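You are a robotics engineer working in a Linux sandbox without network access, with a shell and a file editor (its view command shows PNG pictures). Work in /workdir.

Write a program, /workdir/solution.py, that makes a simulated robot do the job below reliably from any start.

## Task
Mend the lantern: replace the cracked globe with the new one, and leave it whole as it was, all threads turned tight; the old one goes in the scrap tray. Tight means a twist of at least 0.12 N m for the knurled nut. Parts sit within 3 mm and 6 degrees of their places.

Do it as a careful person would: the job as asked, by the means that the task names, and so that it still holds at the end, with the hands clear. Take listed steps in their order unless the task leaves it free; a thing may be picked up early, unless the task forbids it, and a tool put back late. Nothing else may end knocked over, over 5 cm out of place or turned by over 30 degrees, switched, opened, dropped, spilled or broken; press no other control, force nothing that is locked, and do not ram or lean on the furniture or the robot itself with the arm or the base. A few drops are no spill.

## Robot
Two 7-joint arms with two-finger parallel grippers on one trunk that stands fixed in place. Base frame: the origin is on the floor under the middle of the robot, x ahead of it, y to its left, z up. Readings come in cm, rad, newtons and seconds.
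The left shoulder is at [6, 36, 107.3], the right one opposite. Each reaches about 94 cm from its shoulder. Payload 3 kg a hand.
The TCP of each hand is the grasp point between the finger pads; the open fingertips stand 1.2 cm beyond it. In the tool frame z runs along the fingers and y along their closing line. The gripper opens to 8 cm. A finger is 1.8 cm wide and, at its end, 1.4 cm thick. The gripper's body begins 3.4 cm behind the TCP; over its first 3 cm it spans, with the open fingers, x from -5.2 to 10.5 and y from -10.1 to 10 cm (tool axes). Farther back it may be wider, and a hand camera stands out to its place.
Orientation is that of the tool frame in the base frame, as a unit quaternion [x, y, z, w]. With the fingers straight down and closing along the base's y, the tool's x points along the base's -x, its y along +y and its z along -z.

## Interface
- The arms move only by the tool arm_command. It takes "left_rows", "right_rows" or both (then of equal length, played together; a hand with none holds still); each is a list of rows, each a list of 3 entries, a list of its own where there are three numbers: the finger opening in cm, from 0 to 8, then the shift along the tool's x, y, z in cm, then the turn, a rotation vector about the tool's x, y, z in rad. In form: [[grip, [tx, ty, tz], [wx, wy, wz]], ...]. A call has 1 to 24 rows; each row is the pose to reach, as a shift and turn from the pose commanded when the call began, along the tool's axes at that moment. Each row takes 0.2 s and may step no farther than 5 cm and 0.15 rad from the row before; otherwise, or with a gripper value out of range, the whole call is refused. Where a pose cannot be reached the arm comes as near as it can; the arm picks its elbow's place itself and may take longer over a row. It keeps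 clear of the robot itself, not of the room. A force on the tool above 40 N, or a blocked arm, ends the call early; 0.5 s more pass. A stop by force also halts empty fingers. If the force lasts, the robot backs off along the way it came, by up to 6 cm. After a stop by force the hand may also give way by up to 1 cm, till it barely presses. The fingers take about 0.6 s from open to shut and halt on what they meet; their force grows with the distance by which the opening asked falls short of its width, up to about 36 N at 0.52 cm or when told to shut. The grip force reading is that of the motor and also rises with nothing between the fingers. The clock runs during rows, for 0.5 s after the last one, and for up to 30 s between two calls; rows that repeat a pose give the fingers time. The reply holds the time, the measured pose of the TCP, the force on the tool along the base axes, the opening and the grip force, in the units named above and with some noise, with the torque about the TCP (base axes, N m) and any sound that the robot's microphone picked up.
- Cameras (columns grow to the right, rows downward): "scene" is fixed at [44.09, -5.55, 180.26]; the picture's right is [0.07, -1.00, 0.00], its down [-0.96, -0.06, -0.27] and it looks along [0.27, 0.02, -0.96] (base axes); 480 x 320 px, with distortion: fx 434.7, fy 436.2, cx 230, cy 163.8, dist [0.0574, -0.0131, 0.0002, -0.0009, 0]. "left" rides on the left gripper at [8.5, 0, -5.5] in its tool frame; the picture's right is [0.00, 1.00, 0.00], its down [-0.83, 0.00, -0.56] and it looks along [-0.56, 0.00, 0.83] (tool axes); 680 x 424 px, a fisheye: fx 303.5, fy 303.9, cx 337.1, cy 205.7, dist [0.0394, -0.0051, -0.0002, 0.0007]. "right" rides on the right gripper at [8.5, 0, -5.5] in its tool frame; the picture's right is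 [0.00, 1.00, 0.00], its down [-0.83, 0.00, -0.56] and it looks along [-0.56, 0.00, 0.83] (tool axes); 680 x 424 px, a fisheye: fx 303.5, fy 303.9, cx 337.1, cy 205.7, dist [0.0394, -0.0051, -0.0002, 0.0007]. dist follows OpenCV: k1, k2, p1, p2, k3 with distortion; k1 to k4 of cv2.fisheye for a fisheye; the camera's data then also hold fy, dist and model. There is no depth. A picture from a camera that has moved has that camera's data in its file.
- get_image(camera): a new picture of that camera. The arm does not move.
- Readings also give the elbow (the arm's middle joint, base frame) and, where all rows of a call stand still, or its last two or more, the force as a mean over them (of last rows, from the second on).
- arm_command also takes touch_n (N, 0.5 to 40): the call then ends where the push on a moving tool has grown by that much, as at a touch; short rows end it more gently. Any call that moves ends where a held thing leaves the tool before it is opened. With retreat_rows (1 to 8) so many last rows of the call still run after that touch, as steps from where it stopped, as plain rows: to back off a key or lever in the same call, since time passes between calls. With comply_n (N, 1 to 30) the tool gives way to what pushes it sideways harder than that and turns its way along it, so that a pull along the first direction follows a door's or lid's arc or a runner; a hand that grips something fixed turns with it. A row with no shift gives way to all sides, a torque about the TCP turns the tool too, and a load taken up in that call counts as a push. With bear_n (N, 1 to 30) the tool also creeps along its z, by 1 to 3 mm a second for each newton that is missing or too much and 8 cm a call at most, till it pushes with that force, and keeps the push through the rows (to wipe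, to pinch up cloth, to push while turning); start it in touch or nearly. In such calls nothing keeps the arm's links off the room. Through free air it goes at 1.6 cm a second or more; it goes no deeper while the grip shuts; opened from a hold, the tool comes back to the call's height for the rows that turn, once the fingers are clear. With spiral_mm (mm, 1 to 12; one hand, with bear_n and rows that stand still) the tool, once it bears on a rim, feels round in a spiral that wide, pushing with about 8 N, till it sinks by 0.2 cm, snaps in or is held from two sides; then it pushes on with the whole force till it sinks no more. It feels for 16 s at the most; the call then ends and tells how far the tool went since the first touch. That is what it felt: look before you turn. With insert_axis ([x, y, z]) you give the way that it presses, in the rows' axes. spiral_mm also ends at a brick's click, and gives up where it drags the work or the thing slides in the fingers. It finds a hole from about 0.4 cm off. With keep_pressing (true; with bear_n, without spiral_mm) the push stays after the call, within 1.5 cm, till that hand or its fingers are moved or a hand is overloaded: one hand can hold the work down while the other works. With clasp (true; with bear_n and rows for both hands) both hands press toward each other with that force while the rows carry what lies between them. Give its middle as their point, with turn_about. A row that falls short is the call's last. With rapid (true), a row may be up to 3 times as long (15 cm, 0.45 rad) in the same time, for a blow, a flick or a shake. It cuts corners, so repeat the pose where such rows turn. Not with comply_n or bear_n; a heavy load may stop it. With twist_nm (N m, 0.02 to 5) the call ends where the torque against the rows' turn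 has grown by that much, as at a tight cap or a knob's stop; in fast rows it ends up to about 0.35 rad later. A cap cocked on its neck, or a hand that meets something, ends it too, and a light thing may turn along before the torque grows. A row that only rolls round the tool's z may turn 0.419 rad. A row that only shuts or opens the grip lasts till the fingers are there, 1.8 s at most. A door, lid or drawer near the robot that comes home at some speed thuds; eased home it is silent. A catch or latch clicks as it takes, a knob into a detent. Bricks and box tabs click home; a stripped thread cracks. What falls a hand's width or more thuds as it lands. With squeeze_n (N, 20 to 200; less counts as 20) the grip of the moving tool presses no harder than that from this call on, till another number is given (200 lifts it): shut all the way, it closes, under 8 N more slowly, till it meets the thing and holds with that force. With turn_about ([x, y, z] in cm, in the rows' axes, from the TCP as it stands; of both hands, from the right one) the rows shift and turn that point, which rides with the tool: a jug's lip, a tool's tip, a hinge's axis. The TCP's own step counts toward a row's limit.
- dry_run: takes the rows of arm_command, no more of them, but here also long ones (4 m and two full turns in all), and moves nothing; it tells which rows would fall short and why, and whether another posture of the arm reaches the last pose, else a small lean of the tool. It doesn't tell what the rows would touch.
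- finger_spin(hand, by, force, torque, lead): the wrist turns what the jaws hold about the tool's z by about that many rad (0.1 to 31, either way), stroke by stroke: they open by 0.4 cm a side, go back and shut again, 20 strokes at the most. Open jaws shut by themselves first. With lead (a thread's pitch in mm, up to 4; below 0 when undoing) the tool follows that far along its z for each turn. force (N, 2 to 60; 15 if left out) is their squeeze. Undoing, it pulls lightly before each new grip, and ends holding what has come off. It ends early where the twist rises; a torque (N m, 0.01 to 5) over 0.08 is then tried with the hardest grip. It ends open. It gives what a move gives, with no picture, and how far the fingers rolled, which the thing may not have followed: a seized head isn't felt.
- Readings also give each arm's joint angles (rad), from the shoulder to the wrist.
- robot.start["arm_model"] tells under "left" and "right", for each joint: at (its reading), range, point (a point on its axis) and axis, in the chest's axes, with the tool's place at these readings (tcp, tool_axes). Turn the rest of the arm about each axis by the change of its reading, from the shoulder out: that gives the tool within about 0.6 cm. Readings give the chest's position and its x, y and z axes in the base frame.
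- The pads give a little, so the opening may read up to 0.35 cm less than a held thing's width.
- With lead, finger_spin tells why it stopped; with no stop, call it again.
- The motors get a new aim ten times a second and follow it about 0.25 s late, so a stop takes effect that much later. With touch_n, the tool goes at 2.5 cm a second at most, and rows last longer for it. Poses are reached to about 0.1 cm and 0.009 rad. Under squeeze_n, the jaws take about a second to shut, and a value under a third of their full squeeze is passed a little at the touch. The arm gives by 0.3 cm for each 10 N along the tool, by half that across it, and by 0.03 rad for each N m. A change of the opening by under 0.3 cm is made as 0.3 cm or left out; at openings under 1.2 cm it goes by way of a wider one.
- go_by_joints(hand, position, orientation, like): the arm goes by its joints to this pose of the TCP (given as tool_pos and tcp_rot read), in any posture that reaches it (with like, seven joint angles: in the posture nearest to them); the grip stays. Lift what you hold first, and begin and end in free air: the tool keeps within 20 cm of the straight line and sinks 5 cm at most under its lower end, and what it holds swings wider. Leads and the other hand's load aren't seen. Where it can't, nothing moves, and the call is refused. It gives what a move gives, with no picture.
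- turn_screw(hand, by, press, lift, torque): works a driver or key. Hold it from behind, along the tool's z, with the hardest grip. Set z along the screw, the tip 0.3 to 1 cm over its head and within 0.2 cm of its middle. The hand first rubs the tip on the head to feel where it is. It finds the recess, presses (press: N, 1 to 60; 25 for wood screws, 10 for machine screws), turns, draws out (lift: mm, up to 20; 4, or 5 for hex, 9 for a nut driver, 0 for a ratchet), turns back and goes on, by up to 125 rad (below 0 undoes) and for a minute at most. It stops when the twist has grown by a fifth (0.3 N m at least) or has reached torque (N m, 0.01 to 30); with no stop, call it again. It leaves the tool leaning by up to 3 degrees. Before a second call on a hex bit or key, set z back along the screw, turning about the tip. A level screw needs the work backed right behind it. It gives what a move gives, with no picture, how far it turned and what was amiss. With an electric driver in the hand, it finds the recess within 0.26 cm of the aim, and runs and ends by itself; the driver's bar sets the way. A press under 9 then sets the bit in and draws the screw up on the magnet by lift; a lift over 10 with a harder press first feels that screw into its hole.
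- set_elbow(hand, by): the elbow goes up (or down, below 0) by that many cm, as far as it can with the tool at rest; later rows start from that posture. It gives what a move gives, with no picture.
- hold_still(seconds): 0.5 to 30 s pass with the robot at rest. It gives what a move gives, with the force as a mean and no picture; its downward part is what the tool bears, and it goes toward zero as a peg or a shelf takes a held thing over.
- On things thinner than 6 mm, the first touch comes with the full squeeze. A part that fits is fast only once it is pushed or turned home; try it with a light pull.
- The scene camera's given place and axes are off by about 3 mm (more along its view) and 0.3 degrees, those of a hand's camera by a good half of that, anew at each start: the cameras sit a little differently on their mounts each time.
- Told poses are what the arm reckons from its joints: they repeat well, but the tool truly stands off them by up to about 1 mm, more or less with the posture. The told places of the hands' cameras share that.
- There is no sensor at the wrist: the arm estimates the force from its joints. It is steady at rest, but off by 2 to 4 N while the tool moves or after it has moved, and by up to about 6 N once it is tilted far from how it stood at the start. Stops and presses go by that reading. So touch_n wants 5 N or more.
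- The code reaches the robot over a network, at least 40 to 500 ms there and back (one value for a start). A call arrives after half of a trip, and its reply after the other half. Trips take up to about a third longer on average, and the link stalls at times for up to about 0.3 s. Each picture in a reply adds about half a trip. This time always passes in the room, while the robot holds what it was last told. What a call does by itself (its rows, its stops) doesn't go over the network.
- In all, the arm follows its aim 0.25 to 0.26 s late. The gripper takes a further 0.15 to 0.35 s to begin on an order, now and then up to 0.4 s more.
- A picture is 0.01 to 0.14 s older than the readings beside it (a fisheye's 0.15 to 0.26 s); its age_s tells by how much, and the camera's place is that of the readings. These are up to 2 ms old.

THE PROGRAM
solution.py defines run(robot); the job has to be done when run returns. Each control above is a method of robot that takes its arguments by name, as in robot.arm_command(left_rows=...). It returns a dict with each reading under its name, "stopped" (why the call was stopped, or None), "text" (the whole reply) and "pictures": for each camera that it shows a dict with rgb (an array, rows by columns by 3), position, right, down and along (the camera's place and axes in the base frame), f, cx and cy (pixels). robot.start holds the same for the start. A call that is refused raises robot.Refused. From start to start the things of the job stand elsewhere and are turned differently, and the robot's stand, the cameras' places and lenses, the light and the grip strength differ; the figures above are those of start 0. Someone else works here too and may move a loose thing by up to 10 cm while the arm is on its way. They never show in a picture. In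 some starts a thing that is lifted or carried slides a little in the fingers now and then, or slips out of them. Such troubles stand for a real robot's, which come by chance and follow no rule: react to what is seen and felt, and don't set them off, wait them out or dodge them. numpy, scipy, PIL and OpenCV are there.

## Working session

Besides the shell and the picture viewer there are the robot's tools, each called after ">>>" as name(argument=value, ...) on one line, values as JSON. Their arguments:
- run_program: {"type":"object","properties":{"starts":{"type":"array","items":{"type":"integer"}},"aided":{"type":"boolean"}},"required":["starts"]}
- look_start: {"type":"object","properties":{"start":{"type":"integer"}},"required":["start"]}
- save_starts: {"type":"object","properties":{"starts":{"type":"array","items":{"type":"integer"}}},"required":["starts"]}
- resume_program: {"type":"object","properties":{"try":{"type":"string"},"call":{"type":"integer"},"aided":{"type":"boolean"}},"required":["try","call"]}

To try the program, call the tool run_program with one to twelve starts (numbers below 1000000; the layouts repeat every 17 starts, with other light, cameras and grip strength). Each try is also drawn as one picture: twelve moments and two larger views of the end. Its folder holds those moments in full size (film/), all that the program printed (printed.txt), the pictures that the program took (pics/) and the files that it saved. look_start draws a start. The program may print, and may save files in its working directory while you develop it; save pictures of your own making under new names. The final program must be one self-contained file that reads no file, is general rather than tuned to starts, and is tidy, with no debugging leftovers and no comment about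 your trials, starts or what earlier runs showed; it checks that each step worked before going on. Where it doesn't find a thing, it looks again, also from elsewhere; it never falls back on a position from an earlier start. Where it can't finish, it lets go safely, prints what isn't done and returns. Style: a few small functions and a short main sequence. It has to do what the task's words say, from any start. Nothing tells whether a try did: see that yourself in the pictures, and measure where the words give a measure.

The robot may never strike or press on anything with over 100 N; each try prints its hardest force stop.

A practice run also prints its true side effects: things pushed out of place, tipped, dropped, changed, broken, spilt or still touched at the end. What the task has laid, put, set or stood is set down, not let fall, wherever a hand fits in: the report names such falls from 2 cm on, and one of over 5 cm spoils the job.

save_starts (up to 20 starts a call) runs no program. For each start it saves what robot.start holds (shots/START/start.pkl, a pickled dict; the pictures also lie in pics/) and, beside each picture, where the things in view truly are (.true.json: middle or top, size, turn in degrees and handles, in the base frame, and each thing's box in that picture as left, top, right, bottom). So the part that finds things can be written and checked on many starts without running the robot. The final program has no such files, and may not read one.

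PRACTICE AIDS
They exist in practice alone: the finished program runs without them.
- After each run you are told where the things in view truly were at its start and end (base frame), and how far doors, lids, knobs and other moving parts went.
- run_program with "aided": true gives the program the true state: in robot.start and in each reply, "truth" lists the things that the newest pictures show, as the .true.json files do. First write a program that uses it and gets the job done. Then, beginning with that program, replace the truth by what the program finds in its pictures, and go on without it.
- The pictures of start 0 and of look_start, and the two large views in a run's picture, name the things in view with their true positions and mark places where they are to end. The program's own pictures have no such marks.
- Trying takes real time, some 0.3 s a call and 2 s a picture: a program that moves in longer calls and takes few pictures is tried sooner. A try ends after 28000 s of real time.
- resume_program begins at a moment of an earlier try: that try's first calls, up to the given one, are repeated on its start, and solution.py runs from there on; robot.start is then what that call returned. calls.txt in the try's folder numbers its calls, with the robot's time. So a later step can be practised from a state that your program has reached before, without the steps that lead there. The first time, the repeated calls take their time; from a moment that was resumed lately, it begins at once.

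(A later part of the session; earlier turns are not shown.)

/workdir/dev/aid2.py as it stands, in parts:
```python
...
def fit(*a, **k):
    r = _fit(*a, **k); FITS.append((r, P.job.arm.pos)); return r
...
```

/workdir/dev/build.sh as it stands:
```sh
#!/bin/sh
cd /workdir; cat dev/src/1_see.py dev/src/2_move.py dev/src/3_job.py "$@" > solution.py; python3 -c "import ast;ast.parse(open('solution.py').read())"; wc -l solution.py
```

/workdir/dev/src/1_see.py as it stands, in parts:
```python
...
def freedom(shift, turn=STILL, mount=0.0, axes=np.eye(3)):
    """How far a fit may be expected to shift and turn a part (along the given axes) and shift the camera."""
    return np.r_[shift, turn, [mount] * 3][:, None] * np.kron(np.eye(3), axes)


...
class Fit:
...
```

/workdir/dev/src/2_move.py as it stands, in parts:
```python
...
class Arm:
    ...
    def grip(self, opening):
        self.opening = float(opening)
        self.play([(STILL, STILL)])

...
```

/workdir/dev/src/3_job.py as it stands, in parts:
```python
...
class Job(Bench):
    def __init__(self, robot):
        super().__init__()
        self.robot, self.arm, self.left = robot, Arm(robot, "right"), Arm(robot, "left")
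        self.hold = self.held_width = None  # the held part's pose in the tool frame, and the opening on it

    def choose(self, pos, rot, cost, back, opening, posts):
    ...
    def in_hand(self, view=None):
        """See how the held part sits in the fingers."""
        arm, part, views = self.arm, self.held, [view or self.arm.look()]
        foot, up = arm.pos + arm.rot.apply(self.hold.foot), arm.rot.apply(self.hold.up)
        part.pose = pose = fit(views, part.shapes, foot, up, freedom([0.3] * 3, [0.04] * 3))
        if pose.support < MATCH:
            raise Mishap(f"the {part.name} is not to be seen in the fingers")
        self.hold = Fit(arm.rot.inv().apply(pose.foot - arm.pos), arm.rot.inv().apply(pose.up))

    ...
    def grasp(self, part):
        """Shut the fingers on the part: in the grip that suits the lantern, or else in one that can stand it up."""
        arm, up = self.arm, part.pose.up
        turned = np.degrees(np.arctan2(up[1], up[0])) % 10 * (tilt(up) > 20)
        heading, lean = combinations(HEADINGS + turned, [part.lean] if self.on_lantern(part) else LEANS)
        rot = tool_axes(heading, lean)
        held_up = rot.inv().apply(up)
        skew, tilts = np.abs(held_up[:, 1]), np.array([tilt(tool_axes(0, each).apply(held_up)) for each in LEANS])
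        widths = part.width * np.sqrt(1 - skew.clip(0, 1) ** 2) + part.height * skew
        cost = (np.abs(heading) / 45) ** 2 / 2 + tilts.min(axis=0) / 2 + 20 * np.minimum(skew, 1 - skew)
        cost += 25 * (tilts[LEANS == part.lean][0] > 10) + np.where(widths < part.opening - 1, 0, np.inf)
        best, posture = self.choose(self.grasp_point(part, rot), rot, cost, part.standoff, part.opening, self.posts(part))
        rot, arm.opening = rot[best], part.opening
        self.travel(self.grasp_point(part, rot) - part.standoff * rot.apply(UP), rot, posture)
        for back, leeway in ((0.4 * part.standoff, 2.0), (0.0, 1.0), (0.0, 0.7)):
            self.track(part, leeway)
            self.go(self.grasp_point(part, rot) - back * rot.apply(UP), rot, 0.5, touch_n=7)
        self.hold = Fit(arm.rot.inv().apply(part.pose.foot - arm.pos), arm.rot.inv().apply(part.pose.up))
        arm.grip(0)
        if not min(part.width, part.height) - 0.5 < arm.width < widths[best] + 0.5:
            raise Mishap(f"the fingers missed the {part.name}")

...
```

```bash
cd /workdir && python3 - <<'E'
p='dev/src/3_job.py'
s=open(p).read()
s=s.replace("""        foot, up = arm.pos + arm.rot.apply(self.hold.foot), arm.rot.apply(self.hold.up)
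        part.pose = pose = fit(views, part.shapes, foot, up, freedom([0.3] * 3, [0.04] * 3))
""","""        foot = arm.pos + arm.rot.apply(self.hold.foot + part.height / 2 * (self.hold.up - self.grasped_up))
        part.pose = pose = fit(views, part.shapes, foot, arm.rot.apply(self.grasped_up), freedom([0.3] * 3, [0.04] * 3))
""")
s=s.replace("""        self.hold = self.held_width = None  # the held part's pose in the tool frame, and the opening on it
""","""        self.hold = self.grasped_up = None  # in the tool frame: the held part's pose, and its axis when it was taken
        self.held_width = None
""")
s=s.replace("""        self.hold = Fit(arm.rot.inv().apply(part.pose.foot - arm.pos), arm.rot.inv().apply(part.pose.up))
        arm.grip(0)
""","""        self.grasped_up = arm.rot.inv().apply(part.pose.up)
        self.hold = Fit(arm.rot.inv().apply(part.pose.foot - arm.pos), self.grasped_up)
        arm.grip(0)
""")
open(p,'w').write(s)
E
dev/build.sh dev/aid2.py
```

```text
956 solution.py
```

>>> run_program(starts=[0,6,8,12,3,2], aided=true)

```text
start 0: the program ran to its end; ended at 597 s after 293 calls; force stops 0; side effects: none; picture: runs/019_start0/film.png
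truly, at the start (base frame, cm): new globe middle [68.1, -4.5, 77.7], turned -153.0 degrees; lantern hood middle [73.0, -19.0, 91.6], turned -90.0 degrees; knurled nut middle [73.0, -19.0, 94.7], turned -90.0 degrees; cracked globe middle [73.0, -19.0, 86.6], turned -90.0 degrees; scrap tray top [73.0, 17.0, 74.4], turned -90.0 degrees; scrap tray middle [73.0, 17.0, 75.7], turned -90.0 degrees; gas lantern valve knob middle [68.4, -19.0, 81.2], turned to 0.0 degrees (shut 0.0, open 180.0)
truly, at the end (base frame, cm): new globe middle [68.1, -4.5, 77.7], turned -153.0 degrees; lantern hood middle [70.0, -50.0, 76.0], turned 90.0 degrees; knurled nut middle [79.0, -38.0, 75.0], turned 151.0 degrees; cracked globe middle [73.1, 17.0, 78.1], turned -48.0 degrees; scrap tray top [73.0, 17.0, 74.4], turned -90.0 degrees; gas lantern valve knob middle [68.6, -19.2, 81.2], turned to -0.0 degrees (shut 0.0, open 180.0); gas lantern middle [73.1, -19.1, 84.2], turned -89.0 degrees
truly, parts that move: gas lantern valve knob turns from 0 (shut) to 180 (open) degrees: 0 at the start, 0 to 0 on the way, -0 at the end

start 6: the program ran to its end; ended at 608 s after 296 calls; force stops 0; side effects: none; picture: runs/019_start6/film.png
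truly, at the start (base frame, cm): new globe middle [69.5, 2.5, 77.7], turned 23.0 degrees; lantern hood middle [78.0, -14.0, 91.6], turned -90.0 degrees; knurled nut middle [78.0, -14.0, 94.7], turned -90.0 degrees; cracked globe middle [78.0, -14.0, 86.6], turned -90.0 degrees; scrap tray top [78.0, 22.0, 74.4], turned -90.0 degrees; scrap tray middle [78.0, 22.0, 75.7], turned -90.0 degrees
truly, at the end (base frame, cm): new globe middle [78.2, -14.0, 86.6], turned 17.0 degrees; lantern hood middle [78.2, -13.9, 91.6], turned -110.0 degrees; knurled nut middle [79.0, -35.0, 75.0], turned 177.0 degrees; cracked globe middle [76.1, 19.1, 78.1], turned -63.0 degrees; scrap tray top [78.0, 22.0, 74.4], turned -90.0 degrees; gas lantern valve knob middle [73.6, -13.9, 81.2], turned to 0.0 degrees (shut 0.0, open 180.0); gas lantern middle [78.2, -13.9, 84.2], turned -91.0 degrees
truly, parts that move: gas lantern valve knob turns from 0 (shut) to 180 (open) degrees: 0 at the start, 0 to 0 on the way, 0 at the end

start 8: the program ran to its end; ended at 675 s after 312 calls; force stops 0; side effects: none; picture: runs/019_start8/film.png
truly, at the start (base frame, cm): new globe middle [84.3, -10.3, 77.7], turned 85.0 degrees; lantern hood middle [73.0, -24.0, 91.6], turned -90.0 degrees; knurled nut middle [73.0, -24.0, 94.7], turned -90.0 degrees; cracked globe middle [73.0, -24.0, 86.6], turned -90.0 degrees; scrap tray top [73.0, 12.0, 74.4], turned -90.0 degrees; scrap tray middle [73.0, 12.0, 75.7], turned -90.0 degrees
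truly, at the end (base frame, cm): new globe middle [73.2, -23.8, 86.6], turned 80.0 degrees; lantern hood middle [73.2, -23.8, 91.6], turned -113.0 degrees; knurled nut middle [73.2, -23.8, 94.7], turned -109.0 degrees; cracked globe middle [73.0, 12.1, 78.1], turned -68.0 degrees; scrap tray top [73.0, 12.0, 74.4], turned -90.0 degrees; gas lantern valve knob middle [68.6, -23.7, 81.2], turned to 0.0 degrees (shut 0.0, open 180.0); gas lantern middle [73.2, -23.8, 84.2], turned -92.0 degrees
truly, parts that move: gas lantern valve knob turns from 0 (shut) to 180 (open) degrees: 0 at the start, 0 to 0 on the way, 0 at the end

start 12: the program ran to its end; ended at 487 s after 292 calls; force stops 0; side effects: none; picture: runs/019_start12/film.png
truly, at the start (base frame, cm): new globe middle [88.7, -13.3, 77.7], turned -105.0 degrees; lantern hood middle [78.0, -24.0, 91.6], turned -90.0 degrees; knurled nut middle [78.0, -24.0, 94.7], turned -90.0 degrees; cracked globe middle [78.0, -24.0, 86.6], turned -90.0 degrees; scrap tray top [78.0, 12.0, 74.4], turned -90.0 degrees; gas lantern valve knob middle [73.4, -24.0, 81.2], turned to 0.0 degrees (shut 0.0, open 180.0)
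truly, at the end (base frame, cm): new globe middle [73.0, -4.9, 77.7], turned -95.0 degrees; lantern hood middle [76.2, -59.0, 76.0], turned 155.0 degrees; knurled nut middle [79.1, -43.9, 75.0], turned 163.0 degrees; cracked globe middle [78.0, 12.0, 78.1], turned -50.0 degrees; scrap tray top [78.0, 12.0, 74.4], turned -90.0 degrees; gas lantern valve knob middle [73.5, -24.1, 81.2], turned to 0.0 degrees (shut 0.0, open 180.0); gas lantern middle [78.1, -24.1, 84.2], turned -90.0 degrees
truly, parts that move: gas lantern valve knob turns from 0 (shut) to 180 (open) degrees: 0 at the start, 0 to 0 on the way, 0 at the end

start 3: the program ran to its end; ended at 539 s after 253 calls; force stops 0; side effects: none; picture: runs/019_start3/film.png
truly, at the start (base frame, cm): new globe middle [72.0, -7.7, 77.7], turned -69.0 degrees; lantern hood middle [73.0, -19.0, 91.6], turned -90.0 degrees; knurled nut middle [73.0, -19.0, 94.7], turned -90.0 degrees; cracked globe middle [73.0, -19.0, 86.6], turned -90.0 degrees; scrap tray top [73.0, 17.0, 74.4], turned -90.0 degrees; gas lantern valve knob middle [68.4, -19.0, 81.2], turned to 0.0 degrees (shut 0.0, open 180.0)
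truly, at the end (base frame, cm): new globe middle [72.0, -7.7, 77.7], turned -69.0 degrees; lantern hood middle [70.0, -50.1, 76.0], turned 162.0 degrees; knurled nut middle [79.0, -38.0, 75.0], turned 156.0 degrees; cracked globe middle [73.1, 17.0, 78.1], turned -49.0 degrees; scrap tray top [73.0, 17.0, 74.4], turned -90.0 degrees; gas lantern valve knob middle [68.6, -19.2, 81.2], turned to 0.0 degrees (shut 0.0, open 180.0); gas lantern middle [73.2, -19.1, 84.2], turned -88.0 degrees
truly, parts that move: gas lantern valve knob turns from 0 (shut) to 180 (open) degrees: 0 at the start, 0 to 0 on the way, 0 at the end

start 2: the program ran to its end; ended at 780 s after 312 calls; force stops 0; side effects: none; picture: runs/019_start2/film.png
truly, at the start (base frame, cm): new globe middle [72.2, 2.1, 77.7], turned 175.0 degrees; lantern hood middle [73.0, -14.0, 91.6], turned -90.0 degrees; knurled nut middle [73.0, -14.0, 94.7], turned -90.0 degrees; cracked globe middle [73.0, -14.0, 86.6], turned -90.0 degrees; scrap tray top [73.0, 22.0, 74.4], turned -90.0 degrees; gas lantern valve knob middle [68.4, -14.0, 81.2], turned to 0.0 degrees (shut 0.0, open 180.0); gas lantern middle [73.0, -14.0, 84.2], turned -90.0 degrees
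truly, at the end (base frame, cm): new globe middle [73.4, -13.9, 86.6], turned 164.0 degrees; lantern hood middle [73.3, -13.9, 91.6], turned -170.0 degrees; knurled nut middle [73.3, -13.9, 94.7], turned -105.0 degrees; cracked globe middle [73.0, 22.1, 78.1], turned -61.0 degrees; scrap tray top [73.0, 22.0, 74.4], turned -90.0 degrees; gas lantern valve knob middle [68.7, -13.9, 81.2], turned to 0.0 degrees (shut 0.0, open 180.0); gas lantern middle [73.3, -13.9, 84.2], turned -90.0 degrees
truly, parts that move: gas lantern valve knob turns from 0 (shut) to 180 (open) degrees: 0 at the start, 0 to 0 on the way, 0 at the end
```

```bash
cd /workdir/runs; for s in 0 3; do echo == $s; grep -v -E '^[0-9]+ (free|spin|choose)' 019_start$s/out.txt | cut -c1-220 | tail -45; done
```

```text
== 0
218 lantern [ 73.04 -19.12  73.81] err [-0.06 -0.02]
218 guesses cracked globe 6 [([70.6, -70.9, 73.8], 0.23)]
230 resting cracked globe [ 70.63 -70.85  77.58] -> [ 70.9  -70.57  76.64] tilt 90.0 sup 0.03 err [ -2.2  -87.57  -1.46] true tilt 0 [-1.   -0.01  0.  ]
230 scrap: the cracked globe is not to be seen
232 let_go [465] cracked globe
237 lantern [ 73.03 -19.09  73.81] err [-0.07  0.01]
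237 guesses cracked globe 2 []
239 lantern [ 73.07 -19.08  73.81] err [-0.03  0.02]
239 guesses cracked globe 3 []
241 lantern [ 73.04 -19.08  73.81] err [-0.06  0.02]
241 guesses cracked globe 4 []
243 lantern [ 73.06 -19.08  73.81] err [-0.04  0.02]
243 guesses cracked globe 5 []
246 lantern [ 73.08 -19.07  73.8 ] err [-0.02  0.03]
246 guesses cracked globe 6 []
246 scrap: the cracked globe is not to be seen
248 let_go [498] cracked globe
252 lantern [ 72.98 -19.13  73.8 ] err [-0.12 -0.03]
252 guesses cracked globe 2 []
254 lantern [ 73.03 -19.11  73.8 ] err [-0.07 -0.01]
254 guesses cracked globe 3 []
256 lantern [ 73.02 -19.11  73.8 ] err [-0.08 -0.01]
256 guesses cracked globe 4 []
258 lantern [ 73.06 -19.11  73.8 ] err [-0.04 -0.01]
258 guesses cracked globe 5 []
261 lantern [ 73.06 -19.1   73.79] err [-0.04 -0.  ]
261 guesses cracked globe 6 []
261 scrap: the cracked globe is not to be seen
263 let_go [526] cracked globe
267 lantern [ 73.04 -19.11  73.79] err [-0.06 -0.01]
267 guesses cracked globe 2 []
269 lantern [ 73.06 -19.11  73.79] err [-0.04 -0.01]
269 guesses cracked globe 3 []
271 lantern [ 73.04 -19.1   73.79] err [-0.06 -0.  ]
271 guesses cracked globe 4 []
273 lantern [ 73.05 -19.11  73.79] err [-0.05 -0.01]
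273 guesses cracked globe 5 []
276 lantern [ 73.07 -19.1   73.78] err [-0.03 -0.  ]
276 guesses cracked globe 6 [([70.5, -70.7, 73.8], 0.24)]
288 resting cracked globe [ 70.48 -70.69  77.58] -> [ 70.77 -70.38  76.63] tilt 90.0 sup 0.04 err [ -2.33 -87.38  -1.47] true tilt 0 [-1.   -0.02  0.  ]
288 scrap: the cracked globe is not to be seen
290 let_go [590] cracked globe
291 <lambda>: the arm fell short
293 Not done: put the cracked globe in the scrap tray; put the new globe in; put the hood back; screw the nut on; tighten the nut
293 END 596.5 cpu 36 {'new globe': ([68.1, -4.5, 77.7], -153.0, 0), 'lantern hood': ([70.0, -50.0, 76.0], 90.0, 0), 'knurled nut': ([79.0, -38.0, 75.0], 151.0, 0), 'cracked glob': ([73.1, 17.0, 78.1], -48.0, 0), 'scrap t
== 3
200 lantern [ 73.13 -19.07  73.85] err [-0.07  0.03]
200 guesses cracked globe 5 []
203 lantern [ 73.12 -19.06  73.85] err [-0.08  0.04]
203 guesses cracked globe 6 []
203 scrap: the cracked globe is not to be seen
205 let_go [430] cracked globe
209 lantern [ 73.07 -19.04  73.85] err [-0.13  0.06]
209 guesses cracked globe 2 []
211 lantern [ 73.06 -19.04  73.84] err [-0.14  0.06]
211 guesses cracked globe 3 []
213 lantern [ 73.08 -19.05  73.84] err [-0.12  0.05]
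213 guesses cracked globe 4 []
215 lantern [ 73.11 -19.05  73.83] err [-0.09  0.05]
215 guesses cracked globe 5 []
218 lantern [ 73.1  -19.05  73.82] err [-0.1   0.05]
218 guesses cracked globe 6 []
218 scrap: the cracked globe is not to be seen
220 let_go [463] cracked globe
224 lantern [ 73.09 -19.08  73.82] err [-0.11  0.02]
224 guesses cracked globe 2 []
226 lantern [ 73.09 -19.08  73.82] err [-0.11  0.02]
226 guesses cracked globe 3 []
228 lantern [ 73.1  -19.08  73.81] err [-0.1   0.02]
228 guesses cracked globe 4 []
230 lantern [ 73.13 -19.08  73.81] err [-0.07  0.02]
230 guesses cracked globe 5 []
233 lantern [ 73.12 -19.08  73.8 ] err [-0.08  0.02]
233 guesses cracked globe 6 []
233 scrap: the cracked globe is not to be seen
235 let_go [494] cracked globe
239 lantern [ 73.1  -19.05  73.8 ] err [-0.1   0.05]
239 guesses cracked globe 2 []
241 lantern [ 73.08 -19.06  73.8 ] err [-0.12  0.04]
241 guesses cracked globe 3 []
243 lantern [ 73.09 -19.06  73.79] err [-0.11  0.04]
243 guesses cracked globe 4 []
245 lantern [ 73.12 -19.06  73.79] err [-0.08  0.04]
245 guesses cracked globe 5 []
248 by joints scrap/locate/overviews/travel/change_posture [ 54.02 -36.01 105.89] [ 1.69 -1.32 -1.17  2.27 -1.29  1.75  1.88] [-0.05 -0.23  0.09  2.38 -0.17  0.91  1.19]
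250 lantern [ 73.12 -19.06  73.79] err [-0.08  0.04]
250 guesses cracked globe 6 []
250 scrap: the cracked globe is not to be seen
252 let_go [536] cracked globe
253 Not done: put the cracked globe in the scrap tray; put the new globe in; put the hood back; screw the nut on; tighten the nut
253 END 539.2 cpu 33 {'new globe': ([72.0, -7.7, 77.7], -69.0, 0), 'lantern hood': ([70.0, -50.1, 76.0], 162.0, 0), 'knurled nut': ([79.0, -38.0, 75.0], 156.0, 0), 'cracked glob': ([73.1, 17.0, 78.1], -49.0, 0), 'gas lan
```

```bash
cd /workdir/runs; for s in 0 3 12; do echo == $s; grep -v -E '^[0-9]+ (free|spin)' 019_start$s/out.txt | cut -c1-200 | awk '/scrap:/{c++} c<2' | head -70; done
```

```text
== 0
15 survey [ 73.07 -19.03  73.84] [-0.2  -0.06 -0.17] [73.   17.   73.84] L [73.0, -19.0, 84.2] -90.0 0 N [73.0, -19.0, 94.7] 0.0 0
19 lantern [ 72.95 -18.99  73.84] err [-0.05  0.01]
19 guesses new globe 2 [([68.1, -4.4, 73.9], 0.38)]
19 choose close_views [64.49 -4.38 91.13] (0, 15) [ 0.19  0.3   0.36  1.87 -0.33  0.79  0.73]
22 choose close_views [68.11 -4.38 91.61] (140, 0) [ 0.22  0.52  0.32  1.48 -0.17  1.17 -1.88]
27 choose close_views [68.11 -4.38 91.61] (-80, 0) [ 0.24  0.52  0.29  1.48 -0.16  1.17  1.95]
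32 resting new globe [68.11 -4.38 77.61] -> [68.18 -4.57 77.7 ] tilt 0.0 sup 0.37 err [ 0.08 -0.07  0.  ] true tilt 0 [0. 0. 1.]
32 choose grasp [ 72.95 -18.99  95.09] (0, 0) [ 0.14  0.48  0.14  1.51 -0.07  1.15  0.29]
35 track nut [ 73.11 -19.03  94.48] tilt 0.0 sup 0.82 err [ 0.11 -0.03 -0.22] true tilt 0
37 track nut [ 73.11 -19.09  94.48] tilt 0.0 sup 0.88 err [ 0.11 -0.09 -0.22] true tilt 0
39 track nut [ 73.12 -19.08  94.48] tilt 0.0 sup 0.83 err [ 0.12 -0.08 -0.22] true tilt 0
43 pressed -0.8 L [73.0, -19.0, 84.2] -90.0 0 N [73.0, -19.0, 94.7] 30.0 0
121 in_hand take nut [ 72.98 -19.05 102.32] tilt 0.5 sup 0.90 err [-0.02 -0.05 -0.18] true tilt 0 [-0.1  -0.02  1.54]
121 choose put [ 78.9  -37.99  75.49] (10, 0) [-0.02  0.62 -0.02  1.28  0.01  1.24 -0.21]
125 in_hand put nut [ 79.   -38.03  79.57] tilt 0.2 sup 0.90 err [ 0.   -0.03 -0.13] true tilt 0 [-0.07 -0.04  1.5 ]
129 let_go [243] nut
130 track nut [ 78.99 -38.03  74.9 ] tilt 0.0 sup 0.85 err [-0.01 -0.03 -0.1 ] true tilt 0
130 choose grasp [ 72.95 -18.99  93.14] (0, 0) [ 0.14  0.48  0.14  1.51 -0.07  1.15  0.29]
134 track hood [ 73.05 -19.13  91.44] tilt 0.0 sup 0.99 err [-0.05 -0.03 -0.16] true tilt 0
136 track hood [ 73.08 -19.14  91.46] tilt 0.0 sup 0.92 err [-0.02 -0.04 -0.14] true tilt 0
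138 track hood [ 73.07 -19.16  91.47] tilt 0.0 sup 0.70 err [-0.03 -0.06 -0.13] true tilt 0
143 in_hand take hood [ 73.   -19.15 101.12] tilt 0.3 sup 0.67 err [-0.   -0.05 -0.08] true tilt 0 [ 0.03 -0.03  3.71]
143 choose put [ 70.02 -49.97  77.43] (10, 0) [-0.09  0.36 -0.14  1.69  0.06  1.09 -0.42]
146 in_hand put hood [ 70.03 -49.91  80.24] tilt 0.3 sup 0.72 err [-0.07 -0.11 -0.06] true tilt 0 [ 0.04 -0.05  3.73]
150 let_go [284] hood
151 track hood [ 69.94 -50.02  75.83] tilt 0.0 sup 0.99 err [-0.06 -0.02 -0.17] true tilt 0
151 choose grasp [ 72.76 -18.88  89.25] (-30, 45) [ 0.99  0.39 -0.75  1.96 -0.76  0.46  1.49]
155 track cracked globe [ 73.13 -19.19  86.49] tilt 0.0 sup 0.46 err [ 0.13 -0.09 -0.11] true tilt 0
157 track cracked globe [ 73.02 -19.12  86.48] tilt 0.0 sup 0.44 err [ 0.02 -0.02 -0.12] true tilt 0
159 track cracked globe [ 72.81 -19.    86.49] tilt 0.0 sup 0.58 err [-0.19  0.1  -0.11] true tilt 0
164 in_hand take cracked globe [ 72.91 -19.12 100.22] tilt 0.7 sup 0.64 err [-0.09 -0.02  0.02] true tilt 0 [ 4.25 -0.1   4.76]
164 choose put [72.62 17.04 80.66] (10, 45) [ 0.94  0.8  -0.35  1.29 -0.4   0.44  0.91]
168 in_hand put cracked globe [73.03 17.09 82.49] tilt 0.4 sup 0.63 err [-0.07 -0.11 -0.01] true tilt 0 [ 4.21 -0.    4.86]
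172 let_go [329] cracked globe
173 track cracked globe [73.15 16.97 78.01] tilt 0.0 sup 0.64 err [ 0.05 -0.03 -0.09] true tilt 0
174 scrap: the scrap tray is not where it was
176 let_go [333] cracked globe
181 lantern [ 73.06 -19.12  73.84] err [-0.04 -0.02]
181 guesses cracked globe 2 []
183 lantern [ 73.09 -19.11  73.83] err [-0.01 -0.01]
183 guesses cracked globe 3 []
185 lantern [ 73.07 -19.1   73.83] err [-0.03 -0.  ]
185 guesses cracked globe 4 []
187 lantern [ 73.07 -19.11  73.83] err [-0.03 -0.01]
187 guesses cracked globe 5 []
190 lantern [ 73.09 -19.1   73.82] err [-0.01 -0.  ]
190 guesses cracked globe 6 [([70.5, -70.8, 73.8], 0.24)]
190 choose close_views [ 66.9  -70.79  91.11] (0, 15) [-0.24  0.41 -0.35  1.7   0.36  0.85 -0.76]
193 choose close_views [ 70.52 -67.16  91.11] (-90, 15) [-0.1   0.53 -0.38  1.51 -0.06  1.03  1.18]
197 choose close_views [ 69.89 -74.35  91.11] (80, 15) [-0.46  0.83 -0.26  0.94  0.42  1.52 -2.1 ]
202 resting cracked globe [ 70.52 -70.79  77.58] -> [ 70.9  -70.57  76.64] tilt 90.0 sup 0.04 err [ -2.2  -87.57  -1.46] true tilt 0 [-1.   -0.01  0.  ]
== 3
15 survey [ 72.99 -18.97  73.89] [-0.07 -0.01  0.08] [73.   17.   73.89] L [73.0, -19.0, 84.2] -90.0 0 N [73.0, -19.0, 94.7] 0.0 0
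19 lantern [ 72.93 -19.02  73.89] err [-0.07 -0.02]
19 guesses new globe 2 [([72.1, -7.7, 73.9], 0.54), ([72.9, -19.0, 82.6], 0.24)]
19 choose close_views [68.91 -5.84 91.17] (-30, 15) [ 0.31  0.43  0.22  1.63 -0.38  0.98  1.22]
22 choose close_views [72.05 -7.65 91.65] (60, 0) [ 0.23  0.59  0.24  1.35 -0.14  1.22 -0.57]
26 choose close_views [72.05 -7.65 91.65] (130, 0) [ 0.23  0.59  0.24  1.35 -0.14  1.22 -1.79]
30 resting new globe [72.05 -7.65 77.65] -> [71.97 -7.65 77.74] tilt 0.0 sup 0.46 err [-0.03  0.05  0.04] true tilt 0 [0. 0. 1.]
30 choose grasp [ 72.93 -19.02  95.14] (0, 0) [ 0.14  0.48  0.14  1.51 -0.07  1.15  0.29]
33 track nut [ 73.06 -18.97  94.53] tilt 0.0 sup 0.78 err [ 0.06  0.03 -0.17] true tilt 0
35 track nut [ 73.07 -18.96  94.54] tilt 0.0 sup 0.85 err [ 0.07  0.04 -0.16] true tilt 0
37 track nut [ 73.13 -18.95  94.56] tilt 0.0 sup 0.80 err [ 0.13  0.05 -0.14] true tilt 0
41 pressed -0.8 L [73.0, -19.0, 84.2] -90.0 0 N [73.0, -19.0, 94.7] 32.0 0
119 in_hand take nut [ 73.08 -19.02 102.42] tilt 0.3 sup 0.89 err [-0.02 -0.02 -0.08] true tilt 0 [-0.06  0.01  1.57]
119 choose put [ 78.94 -38.02  75.54] (10, 0) [-0.02  0.62 -0.02  1.28  0.01  1.24 -0.21]
123 in_hand put nut [ 78.89 -37.9   79.51] tilt 0.2 sup 0.88 err [-0.01  0.   -0.09] true tilt 0 [-0.09  0.02  1.52]
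127 let_go [264] nut
128 track nut [ 78.95 -38.01  74.96] tilt 0.0 sup 0.84 err [-0.05 -0.01 -0.04] true tilt 0
128 choose grasp [ 72.93 -19.02  93.19] (0, 0) [ 0.14  0.48  0.14  1.51 -0.07  1.15  0.29]
132 track hood [ 73.13 -19.01  91.49] tilt 0.0 sup 0.98 err [-0.07 -0.01 -0.11] true tilt 0
134 track hood [ 73.14 -19.02  91.49] tilt 0.0 sup 0.96 err [-0.06 -0.02 -0.11] true tilt 0
136 track hood [ 73.14 -19.04  91.49] tilt 0.0 sup 0.75 err [-0.06 -0.04 -0.11] true tilt 0
141 in_hand take hood [ 73.09 -19.01 101.2 ] tilt 0.2 sup 0.65 err [-0.01 -0.01 -0.1 ] true tilt 0 [ 0.01 -0.01  3.6 ]
141 choose put [ 70.   -49.99  77.37] (10, 0) [-0.09  0.36 -0.14  1.69  0.06  1.09 -0.42]
144 in_hand put hood [ 69.9  -50.04  80.22] tilt 0.7 sup 0.72 err [ 0.    0.06 -0.08] true tilt 0 [0.02 0.01 3.63]
148 let_go [310] hood
149 track hood [ 69.96 -50.07  75.89] tilt 0.0 sup 0.99 err [-0.04  0.03 -0.11] true tilt 0
149 choose grasp [ 72.75 -18.92  89.3 ] (-30, 45) [ 0.99  0.39 -0.75  1.96 -0.76  0.47  1.5 ]
153 track cracked globe [ 73.01 -19.03  86.54] tilt 0.0 sup 0.48 err [-0.09  0.07 -0.06] true tilt 0
155 track cracked globe [ 72.91 -18.91  86.52] tilt 0.0 sup 0.50 err [-0.19  0.19 -0.08] true tilt 0
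157 track cracked globe [ 72.78 -18.88  86.53] tilt 0.0 sup 0.62 err [-0.32  0.22 -0.07] true tilt 0
162 in_hand take cracked globe [ 72.97 -19.1  100.26] tilt 0.6 sup 0.67 err [-0.13  0.1  -0.04] true tilt 0 [4.1 0.  4.8]
162 choose put [72.51 16.91 80.62] (10, 45) [ 0.95  0.79 -0.36  1.3  -0.39  0.44  0.9 ]
166 in_hand put cracked globe [73.02 17.13 82.38] tilt 0.9 sup 0.67 err [-0.08  0.03 -0.02] true tilt 0 [ 4.15 -0.01  4.94]
170 let_go [360] cracked globe
171 track cracked globe [73.06 16.98 78.05] tilt 0.0 sup 0.69 err [-0.04 -0.02 -0.05] true tilt 0
172 scrap: the scrap tray is not where it was
174 let_go [365] cracked globe
179 lantern [ 73.03 -19.04  73.89] err [-0.17  0.06]
179 guesses cracked globe 2 []
181 lantern [ 73.04 -19.04  73.89] err [-0.16  0.06]
181 guesses cracked globe 3 []
183 lantern [ 73.05 -19.04  73.88] err [-0.15  0.06]
183 guesses cracked globe 4 []
185 lantern [ 73.09 -19.05  73.87] err [-0.11  0.05]
185 guesses cracked globe 5 []
188 lantern [ 73.09 -19.05  73.86] err [-0.11  0.05]
188 guesses cracked globe 6 []
== 12
15 survey [ 78.03 -24.05  73.74] [ 0.02 -0.32 -0.02] [78.   12.   73.74] L [78.0, -24.0, 84.2] -90.0 0 N [78.0, -24.0, 94.7] 0.0 0
19 lantern [ 78.31 -24.    73.74] err [ 0.31 -0.  ]
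19 guesses new globe 2 [([89.4, -13.2, 73.7], 0.34), ([90.2, -13.0, 73.7], 0.3), ([78.2, -24.0, 82.2], 0.2)]
19 choose close_views [84.02 -8.68 89.61] (-40, 30) [ 0.48  0.91 -0.09  0.89 -0.44  1.14  1.27]
22 choose close_views [ 85.81 -13.81  91.01] (10, 15) [ 0.22  0.89  0.11  0.9  -0.13  1.09  0.15]
26 choose close_views [84.02 -8.68 89.61] (-40, 30) [ 0.48  0.91 -0.09  0.89 -0.44  1.14  1.27]
30 resting new globe [ 89.38 -13.18  77.49] -> [ 88.91 -13.44  77.54] tilt 0.0 sup 0.41 err [ 0.21 -0.14 -0.16] true tilt 0 [0. 0. 1.]
30 choose grasp [ 78.31 -24.    94.99] (0, 0) [ 0.11  0.64  0.07  1.25 -0.04  1.25  0.19]
33 track nut [ 78.08 -24.05  94.38] tilt 0.0 sup 0.82 err [ 0.08 -0.05 -0.32] true tilt 0
35 track nut [ 78.11 -24.05  94.39] tilt 0.0 sup 0.89 err [ 0.11 -0.05 -0.31] true tilt 0
37 track nut [ 78.12 -24.05  94.41] tilt 0.0 sup 0.82 err [ 0.12 -0.05 -0.29] true tilt 0
41 pressed -0.8 L [78.0, -24.0, 84.2] -90.0 0 N [78.0, -24.0, 94.7] 32.0 0
119 in_hand take nut [ 78.09 -24.04 102.23] tilt 0.5 sup 0.88 err [-0.01 -0.04 -0.27] true tilt 0 [-0.02  0.02  1.47]
119 choose put [ 78.98 -44.03  75.39] (10, 0) [-0.07  0.64 -0.06  1.25  0.04  1.25 -0.3 ]
123 in_hand put nut [ 79.   -43.98  79.46] tilt 0.9 sup 0.89 err [-0.   -0.08 -0.24] true tilt 0 [-0.01 -0.02  1.48]
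127 let_go [229] nut
128 track nut [ 79.   -44.01  74.81] tilt 0.0 sup 0.82 err [-0.1  -0.11 -0.19] true tilt 0
128 choose grasp [ 78.31 -24.    93.04] (0, 0) [ 0.12  0.64  0.07  1.25 -0.04  1.25  0.19]
132 track hood [ 78.03 -24.17  91.36] tilt 0.0 sup 0.95 err [-0.07 -0.07 -0.24] true tilt 0
134 track hood [ 78.05 -24.18  91.4 ] tilt 0.0 sup 0.79 err [-0.05 -0.08 -0.2 ] true tilt 0
136 track hood [ 78.02 -24.18  91.42] tilt 0.0 sup 0.63 err [-0.08 -0.08 -0.18] true tilt 0
141 in_hand take hood [ 78.   -24.18 101.05] tilt 0.1 sup 0.68 err [-0.1  -0.08 -0.15] true tilt 0 [0.07 0.02 3.69]
141 choose put [ 76.07 -59.01  77.31] (10, 0) [-0.2   0.67 -0.18  1.22  0.11  1.27 -0.55]
144 in_hand put hood [ 75.98 -59.07  80.08] tilt 0.6 sup 0.75 err [-0.12 -0.07 -0.12] true tilt 0 [0.08 0.07 3.74]
148 let_go [267] hood
149 track hood [ 76.16 -59.04  75.76] tilt 0.0 sup 0.98 err [-0.04 -0.04 -0.24] true tilt 0
149 choose grasp [ 78.13 -23.9   89.15] (-30, 45) [ 0.84  0.51 -0.72  1.84 -0.58  0.39  1.29]
153 track cracked globe [ 78.36 -24.43  86.4 ] tilt 0.0 sup 0.39 err [ 0.26 -0.33 -0.2 ] true tilt 0
155 track cracked globe [ 78.14 -24.19  86.4 ] tilt 0.0 sup 0.56 err [ 0.04 -0.09 -0.2 ] true tilt 0
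157 track cracked globe [ 77.87 -24.05  86.41] tilt 0.0 sup 0.57 err [-0.23  0.05 -0.19] true tilt 0
162 in_hand take cracked globe [ 77.96 -24.19 100.15] tilt 0.7 sup 0.64 err [-0.04 -0.09 -0.05] true tilt 0 [4.21 0.   4.78]
162 choose put [77.6  11.93 80.53] (10, 45) [ 0.87  0.83 -0.38  1.26 -0.23  0.39  0.72]
166 in_hand put cracked globe [77.96 12.01 82.38] tilt 0.7 sup 0.57 err [-0.04 -0.09 -0.12] true tilt 1 [4.21 0.05 4.79]
170 let_go [312] cracked globe
171 track cracked globe [78.04 11.94 77.91] tilt 0.0 sup 0.67 err [ 0.04 -0.06 -0.19] true tilt 0
172 choose grasp [ 88.74 -13.3   80.3 ] (-40, 45) [ 0.57  1.01 -0.39  0.86 -0.44  0.97  1.3 ]
176 track new globe [ 88.99 -13.57  77.53] tilt 0.0 sup 0.55 err [ 0.29 -0.27 -0.17] true tilt 0
178 track new globe [ 89.   -13.56  77.53] tilt 0.0 sup 0.65 err [ 0.3  -0.26 -0.17] true tilt 0
180 track new globe [ 88.83 -13.47  77.54] tilt 0.0 sup 0.63 err [ 0.13 -0.17 -0.16] true tilt 0
185 in_hand take new globe [ 88.84 -13.37 100.  ] tilt 0.3 sup 0.61 err [ 0.14 -0.07 -0.2 ] true tilt 0 [4.53 0.03 4.54]
185 choose insert [ 78.29 -24.02  89.06] (-30, 45) [ 0.83  0.51 -0.72  1.83 -0.58  0.39  1.29]
189 in_hand side_views new globe [ 71.37 -30.37 100.14] tilt 1.0 sup 0.64 err [-0.03 -0.07 -0.16] true tilt 0 [ 4.56 -0.04  4.48]
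189 lantern [ 78.09 -24.06  73.75] err [-0.01  0.04]
191 in_hand insert new globe [ 78.06 -24.01 100.09] tilt 1.0 sup 0.69 err [-0.04 -0.11 -0.11] true tilt 0 [ 4.62 -0.03  4.44]
193 in_hand insert new globe [ 78.2  -24.01  98.93] tilt 0.8 sup 0.66 err [ 0.   -0.11 -0.17] true tilt 0 [ 4.57 -0.07  4.45]
195 in_hand insert new globe [ 78.08 -24.09  92.9 ] tilt 0.5 sup 0.65 err [-0.12 -0.09 -0.1 ] true tilt 1 [ 4.61 -0.04  4.47]
197 in_hand insert new globe [ 78.14 -24.03  88.42] tilt 0.3 sup 0.64 err [-0.06 -0.03 -0.08] true tilt 0 [ 4.58 -0.    4.44]
200 in_hand insert new globe [ 78.24 -24.17  86.81] tilt 0.5 sup 0.63 err [ 0.04 -0.07  0.11] true tilt 0 [ 4.31 -0.05  4.35]
200 install: the new globe did not go home
200 choose insert [ 78.09 -24.    88.77] (-30, 45) [ 0.84  0.51 -0.73  1.84 -0.58  0.38  1.29]
205 in_hand side_views new globe [ 71.   -30.43  99.99] tilt 0.6 sup 0.61 err [ 0.   -0.13 -0.11] true tilt 0 [ 4.55 -0.09  4.51]
205 lantern [ 78.18 -24.19  73.75] err [ 0.08 -0.09]
207 in_hand insert new globe [ 78.19 -24.17 100.07] tilt 0.5 sup 0.70 err [-0.01 -0.07 -0.13] true tilt 0 [ 4.58 -0.06  4.48]
209 in_hand insert new globe [ 78.25 -24.17  98.99] tilt 1.1 sup 0.67 err [-0.05 -0.07 -0.11] true tilt 0 [ 4.56 -0.07  4.46]
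211 in_hand insert new globe [ 78.2  -24.11  92.87] tilt 0.3 sup 0.66 err [-0.1  -0.11 -0.13] true tilt 0 [ 4.55 -0.02  4.43]
213 in_hand insert new globe [ 78.19 -24.1   88.37] tilt 0.4 sup 0.65 err [-0.11  0.   -0.13] true tilt 0 [ 4.55 -0.03  4.44]
216 in_hand insert new globe [ 78.25 -24.18  86.79] tilt 0.9 sup 0.66 err [ 0.05 -0.08  0.09] true tilt 0 [ 4.36 -0.02  4.33]
216 install: the new globe did not go home
216 choose insert [ 78.2  -24.19  88.79] (-30, 45) [ 0.84  0.51 -0.73  1.84 -0.58  0.38  1.29]
221 in_hand side_views new globe [ 71.08 -30.54 100.05] tilt 0.7 sup 0.63 err [-0.02 -0.04 -0.15] true tilt 0 [ 4.54 -0.12  4.5 ]
221 lantern [ 78.23 -24.24  73.74] err [ 0.13 -0.14]
223 in_hand insert new globe [ 78.26 -24.19 100.18] tilt 0.7 sup 0.72 err [-0.04 -0.09 -0.12] true tilt 0 [ 4.61 -0.15  4.53]
225 in_hand insert new globe [ 78.31 -24.23  98.85] tilt 0.9 sup 0.67 err [ 0.01 -0.13 -0.15] true tilt 0 [ 4.57 -0.08  4.47]
227 in_hand insert new globe [ 78.24 -24.15  92.93] tilt 0.5 sup 0.65 err [-0.06 -0.05 -0.07] true tilt 0 [ 4.54 -0.06  4.44]
229 in_hand insert new globe [ 78.22 -24.19  88.44] tilt 0.2 sup 0.64 err [-0.08  0.01 -0.06] true tilt 0 [ 4.55 -0.06  4.45]
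232 STOP install/insert stopped in row 6 (right hand): it sank and bears again, or is held from two sides; the commanded pose is now the measured one
232 SPIRAL [ 78.33 -24.21  89.83] [78.22, -24.26, 89.19]
233 in_hand insert new globe [ 78.22 -24.25  86.79] tilt 0.9 sup 0.65 err [ 0.02 -0.15  0.09] true tilt 0 [ 4.36 -0.01  4.33]
233 install: the new globe did not go home
233 choose insert [ 78.25 -24.24  88.79] (-30, 45) [ 0.84  0.51 -0.72  1.84 -0.58  0.38  1.28]
```

```bash
cd /workdir/runs; for s in 6 8 2 12; do echo == $s; grep -E '^[0-9]+ (sits|install:|scrap:|park:|tighten:|locate:|SPIRAL|STOP|SOUND|Not|The|by joints|survey)' 019_start$s/out.txt | cut -c1-200 | head -24; done; ls 019_start0/pics | sed -n 28,50p; cat ../dev/mont.py
```

```text
== 6
15 survey [ 78.04 -14.04  73.9 ] [-0.04 -0.17  0.39] [78.  22.  73.9] L [78.0, -14.0, 84.2] -90.0 0 N [78.0, -14.0, 94.7] 0.0 0
201 SPIRAL [ 78.13 -13.95  90.04] [78.08, -14.09, 89.47]
209 sits new globe True [ 0.03 -0.12  0.18] [ 78.15 -14.09  86.73] tilt 0.0 sup 0.46 err [-0.05  0.01  0.13] true tilt 0
238 sits hood True [ 0.07  0.03 -0.01] [ 78.16 -13.9   91.49] tilt 0.5 sup 0.93 err [-0.04  0.   -0.11] true tilt 0
255 by joints install/insert/side_views/travel/change_posture [ 54.01 -36.   105.9 ] [-0.53 -0.21  0.51  2.31  0.12  1.02 -1.84] [ 0.1  -0.19 -0.09  2.31 -0.02  1.01 -1.73]
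256 install: the arm fell short
261 by joints install/insert/side_views/travel/change_posture [ 54.01 -36.   105.9 ] [ 0.07 -0.18 -0.07  2.31 -0.01  1.01 -1.74] [ 0.1  -0.19 -0.09  2.31 -0.02  1.01 -1.73]
262 install: the arm fell short
267 by joints install/insert/side_views/travel/change_posture [ 54.01 -36.   105.9 ] [ 0.07 -0.19 -0.07  2.32 -0.02  1.01 -1.74] [ 0.1  -0.19 -0.09  2.31 -0.02  1.01 -1.73]
268 install: the arm fell short
273 by joints install/insert/side_views/travel/change_posture [ 54.01 -36.   105.9 ] [ 0.09 -0.19 -0.09  2.32 -0.02  1.01 -1.73] [ 0.1  -0.19 -0.09  2.31 -0.02  1.01 -1.73]
274 install: the arm fell short
279 by joints install/insert/side_views/travel/change_posture [ 54.01 -36.   105.9 ] [ 0.   -0.18  0.    2.31  0.    1.01 -1.75] [ 0.1  -0.19 -0.09  2.31 -0.02  1.01 -1.73]
280 install: the arm fell short
285 by joints install/insert/side_views/travel/change_posture [ 54.01 -36.   105.9 ] [ 0.09 -0.18 -0.08  2.31 -0.02  1.01 -1.73] [ 0.1  -0.19 -0.09  2.31 -0.02  1.01 -1.73]
286 install: the arm fell short
296 Not done: screw the nut on; tighten the nut
== 8
15 survey [ 73.07 -24.11  73.9 ] [0.1  0.08 0.09] [73.  12.  73.9] L [73.0, -24.0, 84.2] -90.0 0 N [73.0, -24.0, 94.7] 0.0 0
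228 sits new globe True [ 0.03 -0.1   0.17] [ 73.3  -24.42  86.71] tilt 0.2 sup 0.45 err [ 0.1  -0.22  0.11] true tilt 0
258 sits hood True [-0.   -0.07 -0.1 ] [ 73.35 -24.3   91.38] tilt 0.3 sup 0.88 err [ 0.15 -0.1  -0.22] true tilt 0
292 STOP install/screw_down/spin_until the twist at the wrist rose to the torque asked for
298 sits nut True [0.01 0.02 0.07] [ 73.37 -24.23  94.6 ] tilt 0.3 sup 0.80 err [ 0.07 -0.13 -0.1 ] true tilt 0
309 STOP tighten/spin_until the twist at the wrist rose to the torque asked for
312 The lantern is mended.
== 2
15 survey [ 73.08 -13.98  73.86] [-0.03  0.22 -0.25] [73.   22.   73.86] L [73.0, -14.0, 84.2] -90.0 0 N [73.0, -14.0, 94.7] 0.0 0
209 sits new globe True [ 0.11 -0.04  0.21] [ 73.25 -14.01  86.72] tilt 0.3 sup 0.46 err [-0.05 -0.01  0.12] true tilt 0
240 sits hood True [0.03 0.03 0.01] [ 73.2  -13.94  91.47] tilt 0.2 sup 0.86 err [ 0.   -0.04 -0.13] true tilt 0
257 by joints install/insert/side_views/travel/change_posture [ 54.01 -36.01 105.86] [-0.65 -0.23  0.62  2.31  0.15  1.02 -1.87] [ 0.31  1.63  0.18  0.2  -1.09  2.98 -2.52]
258 install: the arm fell short
263 by joints install/insert/side_views/travel/change_posture [ 54.01 -36.01 105.86] [ 0.08 -0.19 -0.08  2.31 -0.02  1.01 -1.73] [ 0.31  1.63  0.18  0.2  -1.09  2.98 -2.52]
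264 install: the arm fell short
269 by joints install/insert/side_views/travel/change_posture [ 54.01 -36.01 105.86] [ 0.02 -0.19 -0.02  2.31 -0.01  1.01 -1.73] [ 0.31  1.63  0.18  0.2  -1.09  2.98 -2.52]
270 install: the arm fell short
292 STOP install/screw_down/spin_until the twist at the wrist rose to the torque asked for
298 sits nut True [-0.07  0.03  0.16] [ 73.26 -13.98  94.67] tilt 0.3 sup 0.78 err [-0.04  0.02 -0.03] true tilt 0
309 STOP tighten/spin_until the twist at the wrist rose to the torque asked for
312 The lantern is mended.
== 12
15 survey [ 78.03 -24.05  73.74] [ 0.02 -0.32 -0.02] [78.   12.   73.74] L [78.0, -24.0, 84.2] -90.0 0 N [78.0, -24.0, 94.7] 0.0 0
200 install: the new globe did not go home
216 install: the new globe did not go home
232 STOP install/insert stopped in row 6 (right hand): it sank and bears again, or is held from two sides; the commanded pose is now the measured one
232 SPIRAL [ 78.33 -24.21  89.83] [78.22, -24.26, 89.19]
233 install: the new globe did not go home
249 install: the new globe did not go home
265 install: the new globe did not go home
281 install: the new globe did not go home
292 Not done: put the new globe in; put the hood back; screw the nut on; tighten the nut
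035_right.png
042_right.json
042_right.png
046_right.json
046_right.png
048_right.json
048_right.png
051_right.json
051_right.png
060_right.json
060_right.png
062_right.json
062_right.png
073_right.json
073_right.png
075_right.json
075_right.png
085_right.json
085_right.png
087_right.json
087_right.png
097_right.json
097_right.png
import cv2,numpy as np,sys
# mont.py out cols scale rot files...
out,cols,sc,rot=sys.argv[1],int(sys.argv[2]),float(sys.argv[3]),int(sys.argv[4])
ims=[]
for f in sys.argv[5:]:
    im=cv2.imread(f)
    if rot: im=cv2.rotate(im,cv2.ROTATE_180)
    im=cv2.resize(im,None,fx=sc,fy=sc,interpolation=cv2.INTER_CUBIC if sc>1 else cv2.INTER_AREA)
    cv2.putText(im,'/'.join(f.split('/')[-3::2]),(5,14),0,0.45,(0,255,255),1)
    ims.append(im)
H=max(i.shape[0] for i in ims);W=max(i.shape[1] for i in ims)
ims=[cv2.copyMakeBorder(i,0,H-i.shape[0],0,W-i.shape[1],0) for i in ims]
while len(ims)%cols: ims.append(np.zeros_like(ims[0]))
cv2.imwrite(out,np.vstack([np.hstack(ims[r:r+cols]) for r in range(0,len(ims),cols)]))
```

```bash
cd /workdir/runs; ls 019_start0/pics | grep left.png; ls 019_start3/pics | grep left.png; ls 019_start0/pics | grep png | sed -n 40,50p; python3 ../dev/mont.py /tmp/v/m.png 2 1 0 $(ls 019_start0/pics/*left.png | tail -2) 019_start0/pics/178_right.png 019_start0/pics/185_right.png
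```

```text
000_left.png
199_left.png
208_left.png
000_left.png
199_left.png
208_left.png
168_right.png
174_right.png
177_right.png
183_right.png
187_right.png
190_right.png
192_right.png
197_right.png
199_left.png
202_right.png
207_right.png[ WARN:0@0.020] global loadsave.cpp:275 findDecoder imread_('019_start0/pics/178_right.png'): can't open/read file: check file path/integrity
Traceback (most recent call last):
  File "/workdir/runs/../dev/mont.py", line 8, in <module>
    im=cv2.resize(im,None,fx=sc,fy=sc,interpolation=cv2.INTER_CUBIC if sc>1 else cv2.INTER_AREA)
cv2.error: OpenCV(4.12.0) /io/opencv/modules/imgproc/src/resize.cpp:4208: error: (-215:Assertion failed) !ssize.empty() in function 'resize'
```

```bash
cd /workdir/runs; ls 019_start0/pics | grep png | sed -n 51,58p; python3 ../dev/mont.py /tmp/v/m.png 2 1 0 019_start0/pics/199_left.png 019_start0/pics/208_left.png $(ls 019_start0/pics/*right.png | awk -F/ '$3>"209"' | sed -n '1p;3p')
```

```text
208_left.png
214_right.png
216_right.png
218_right.png
220_right.png
222_right.png
226_right.png
229_right.png
```

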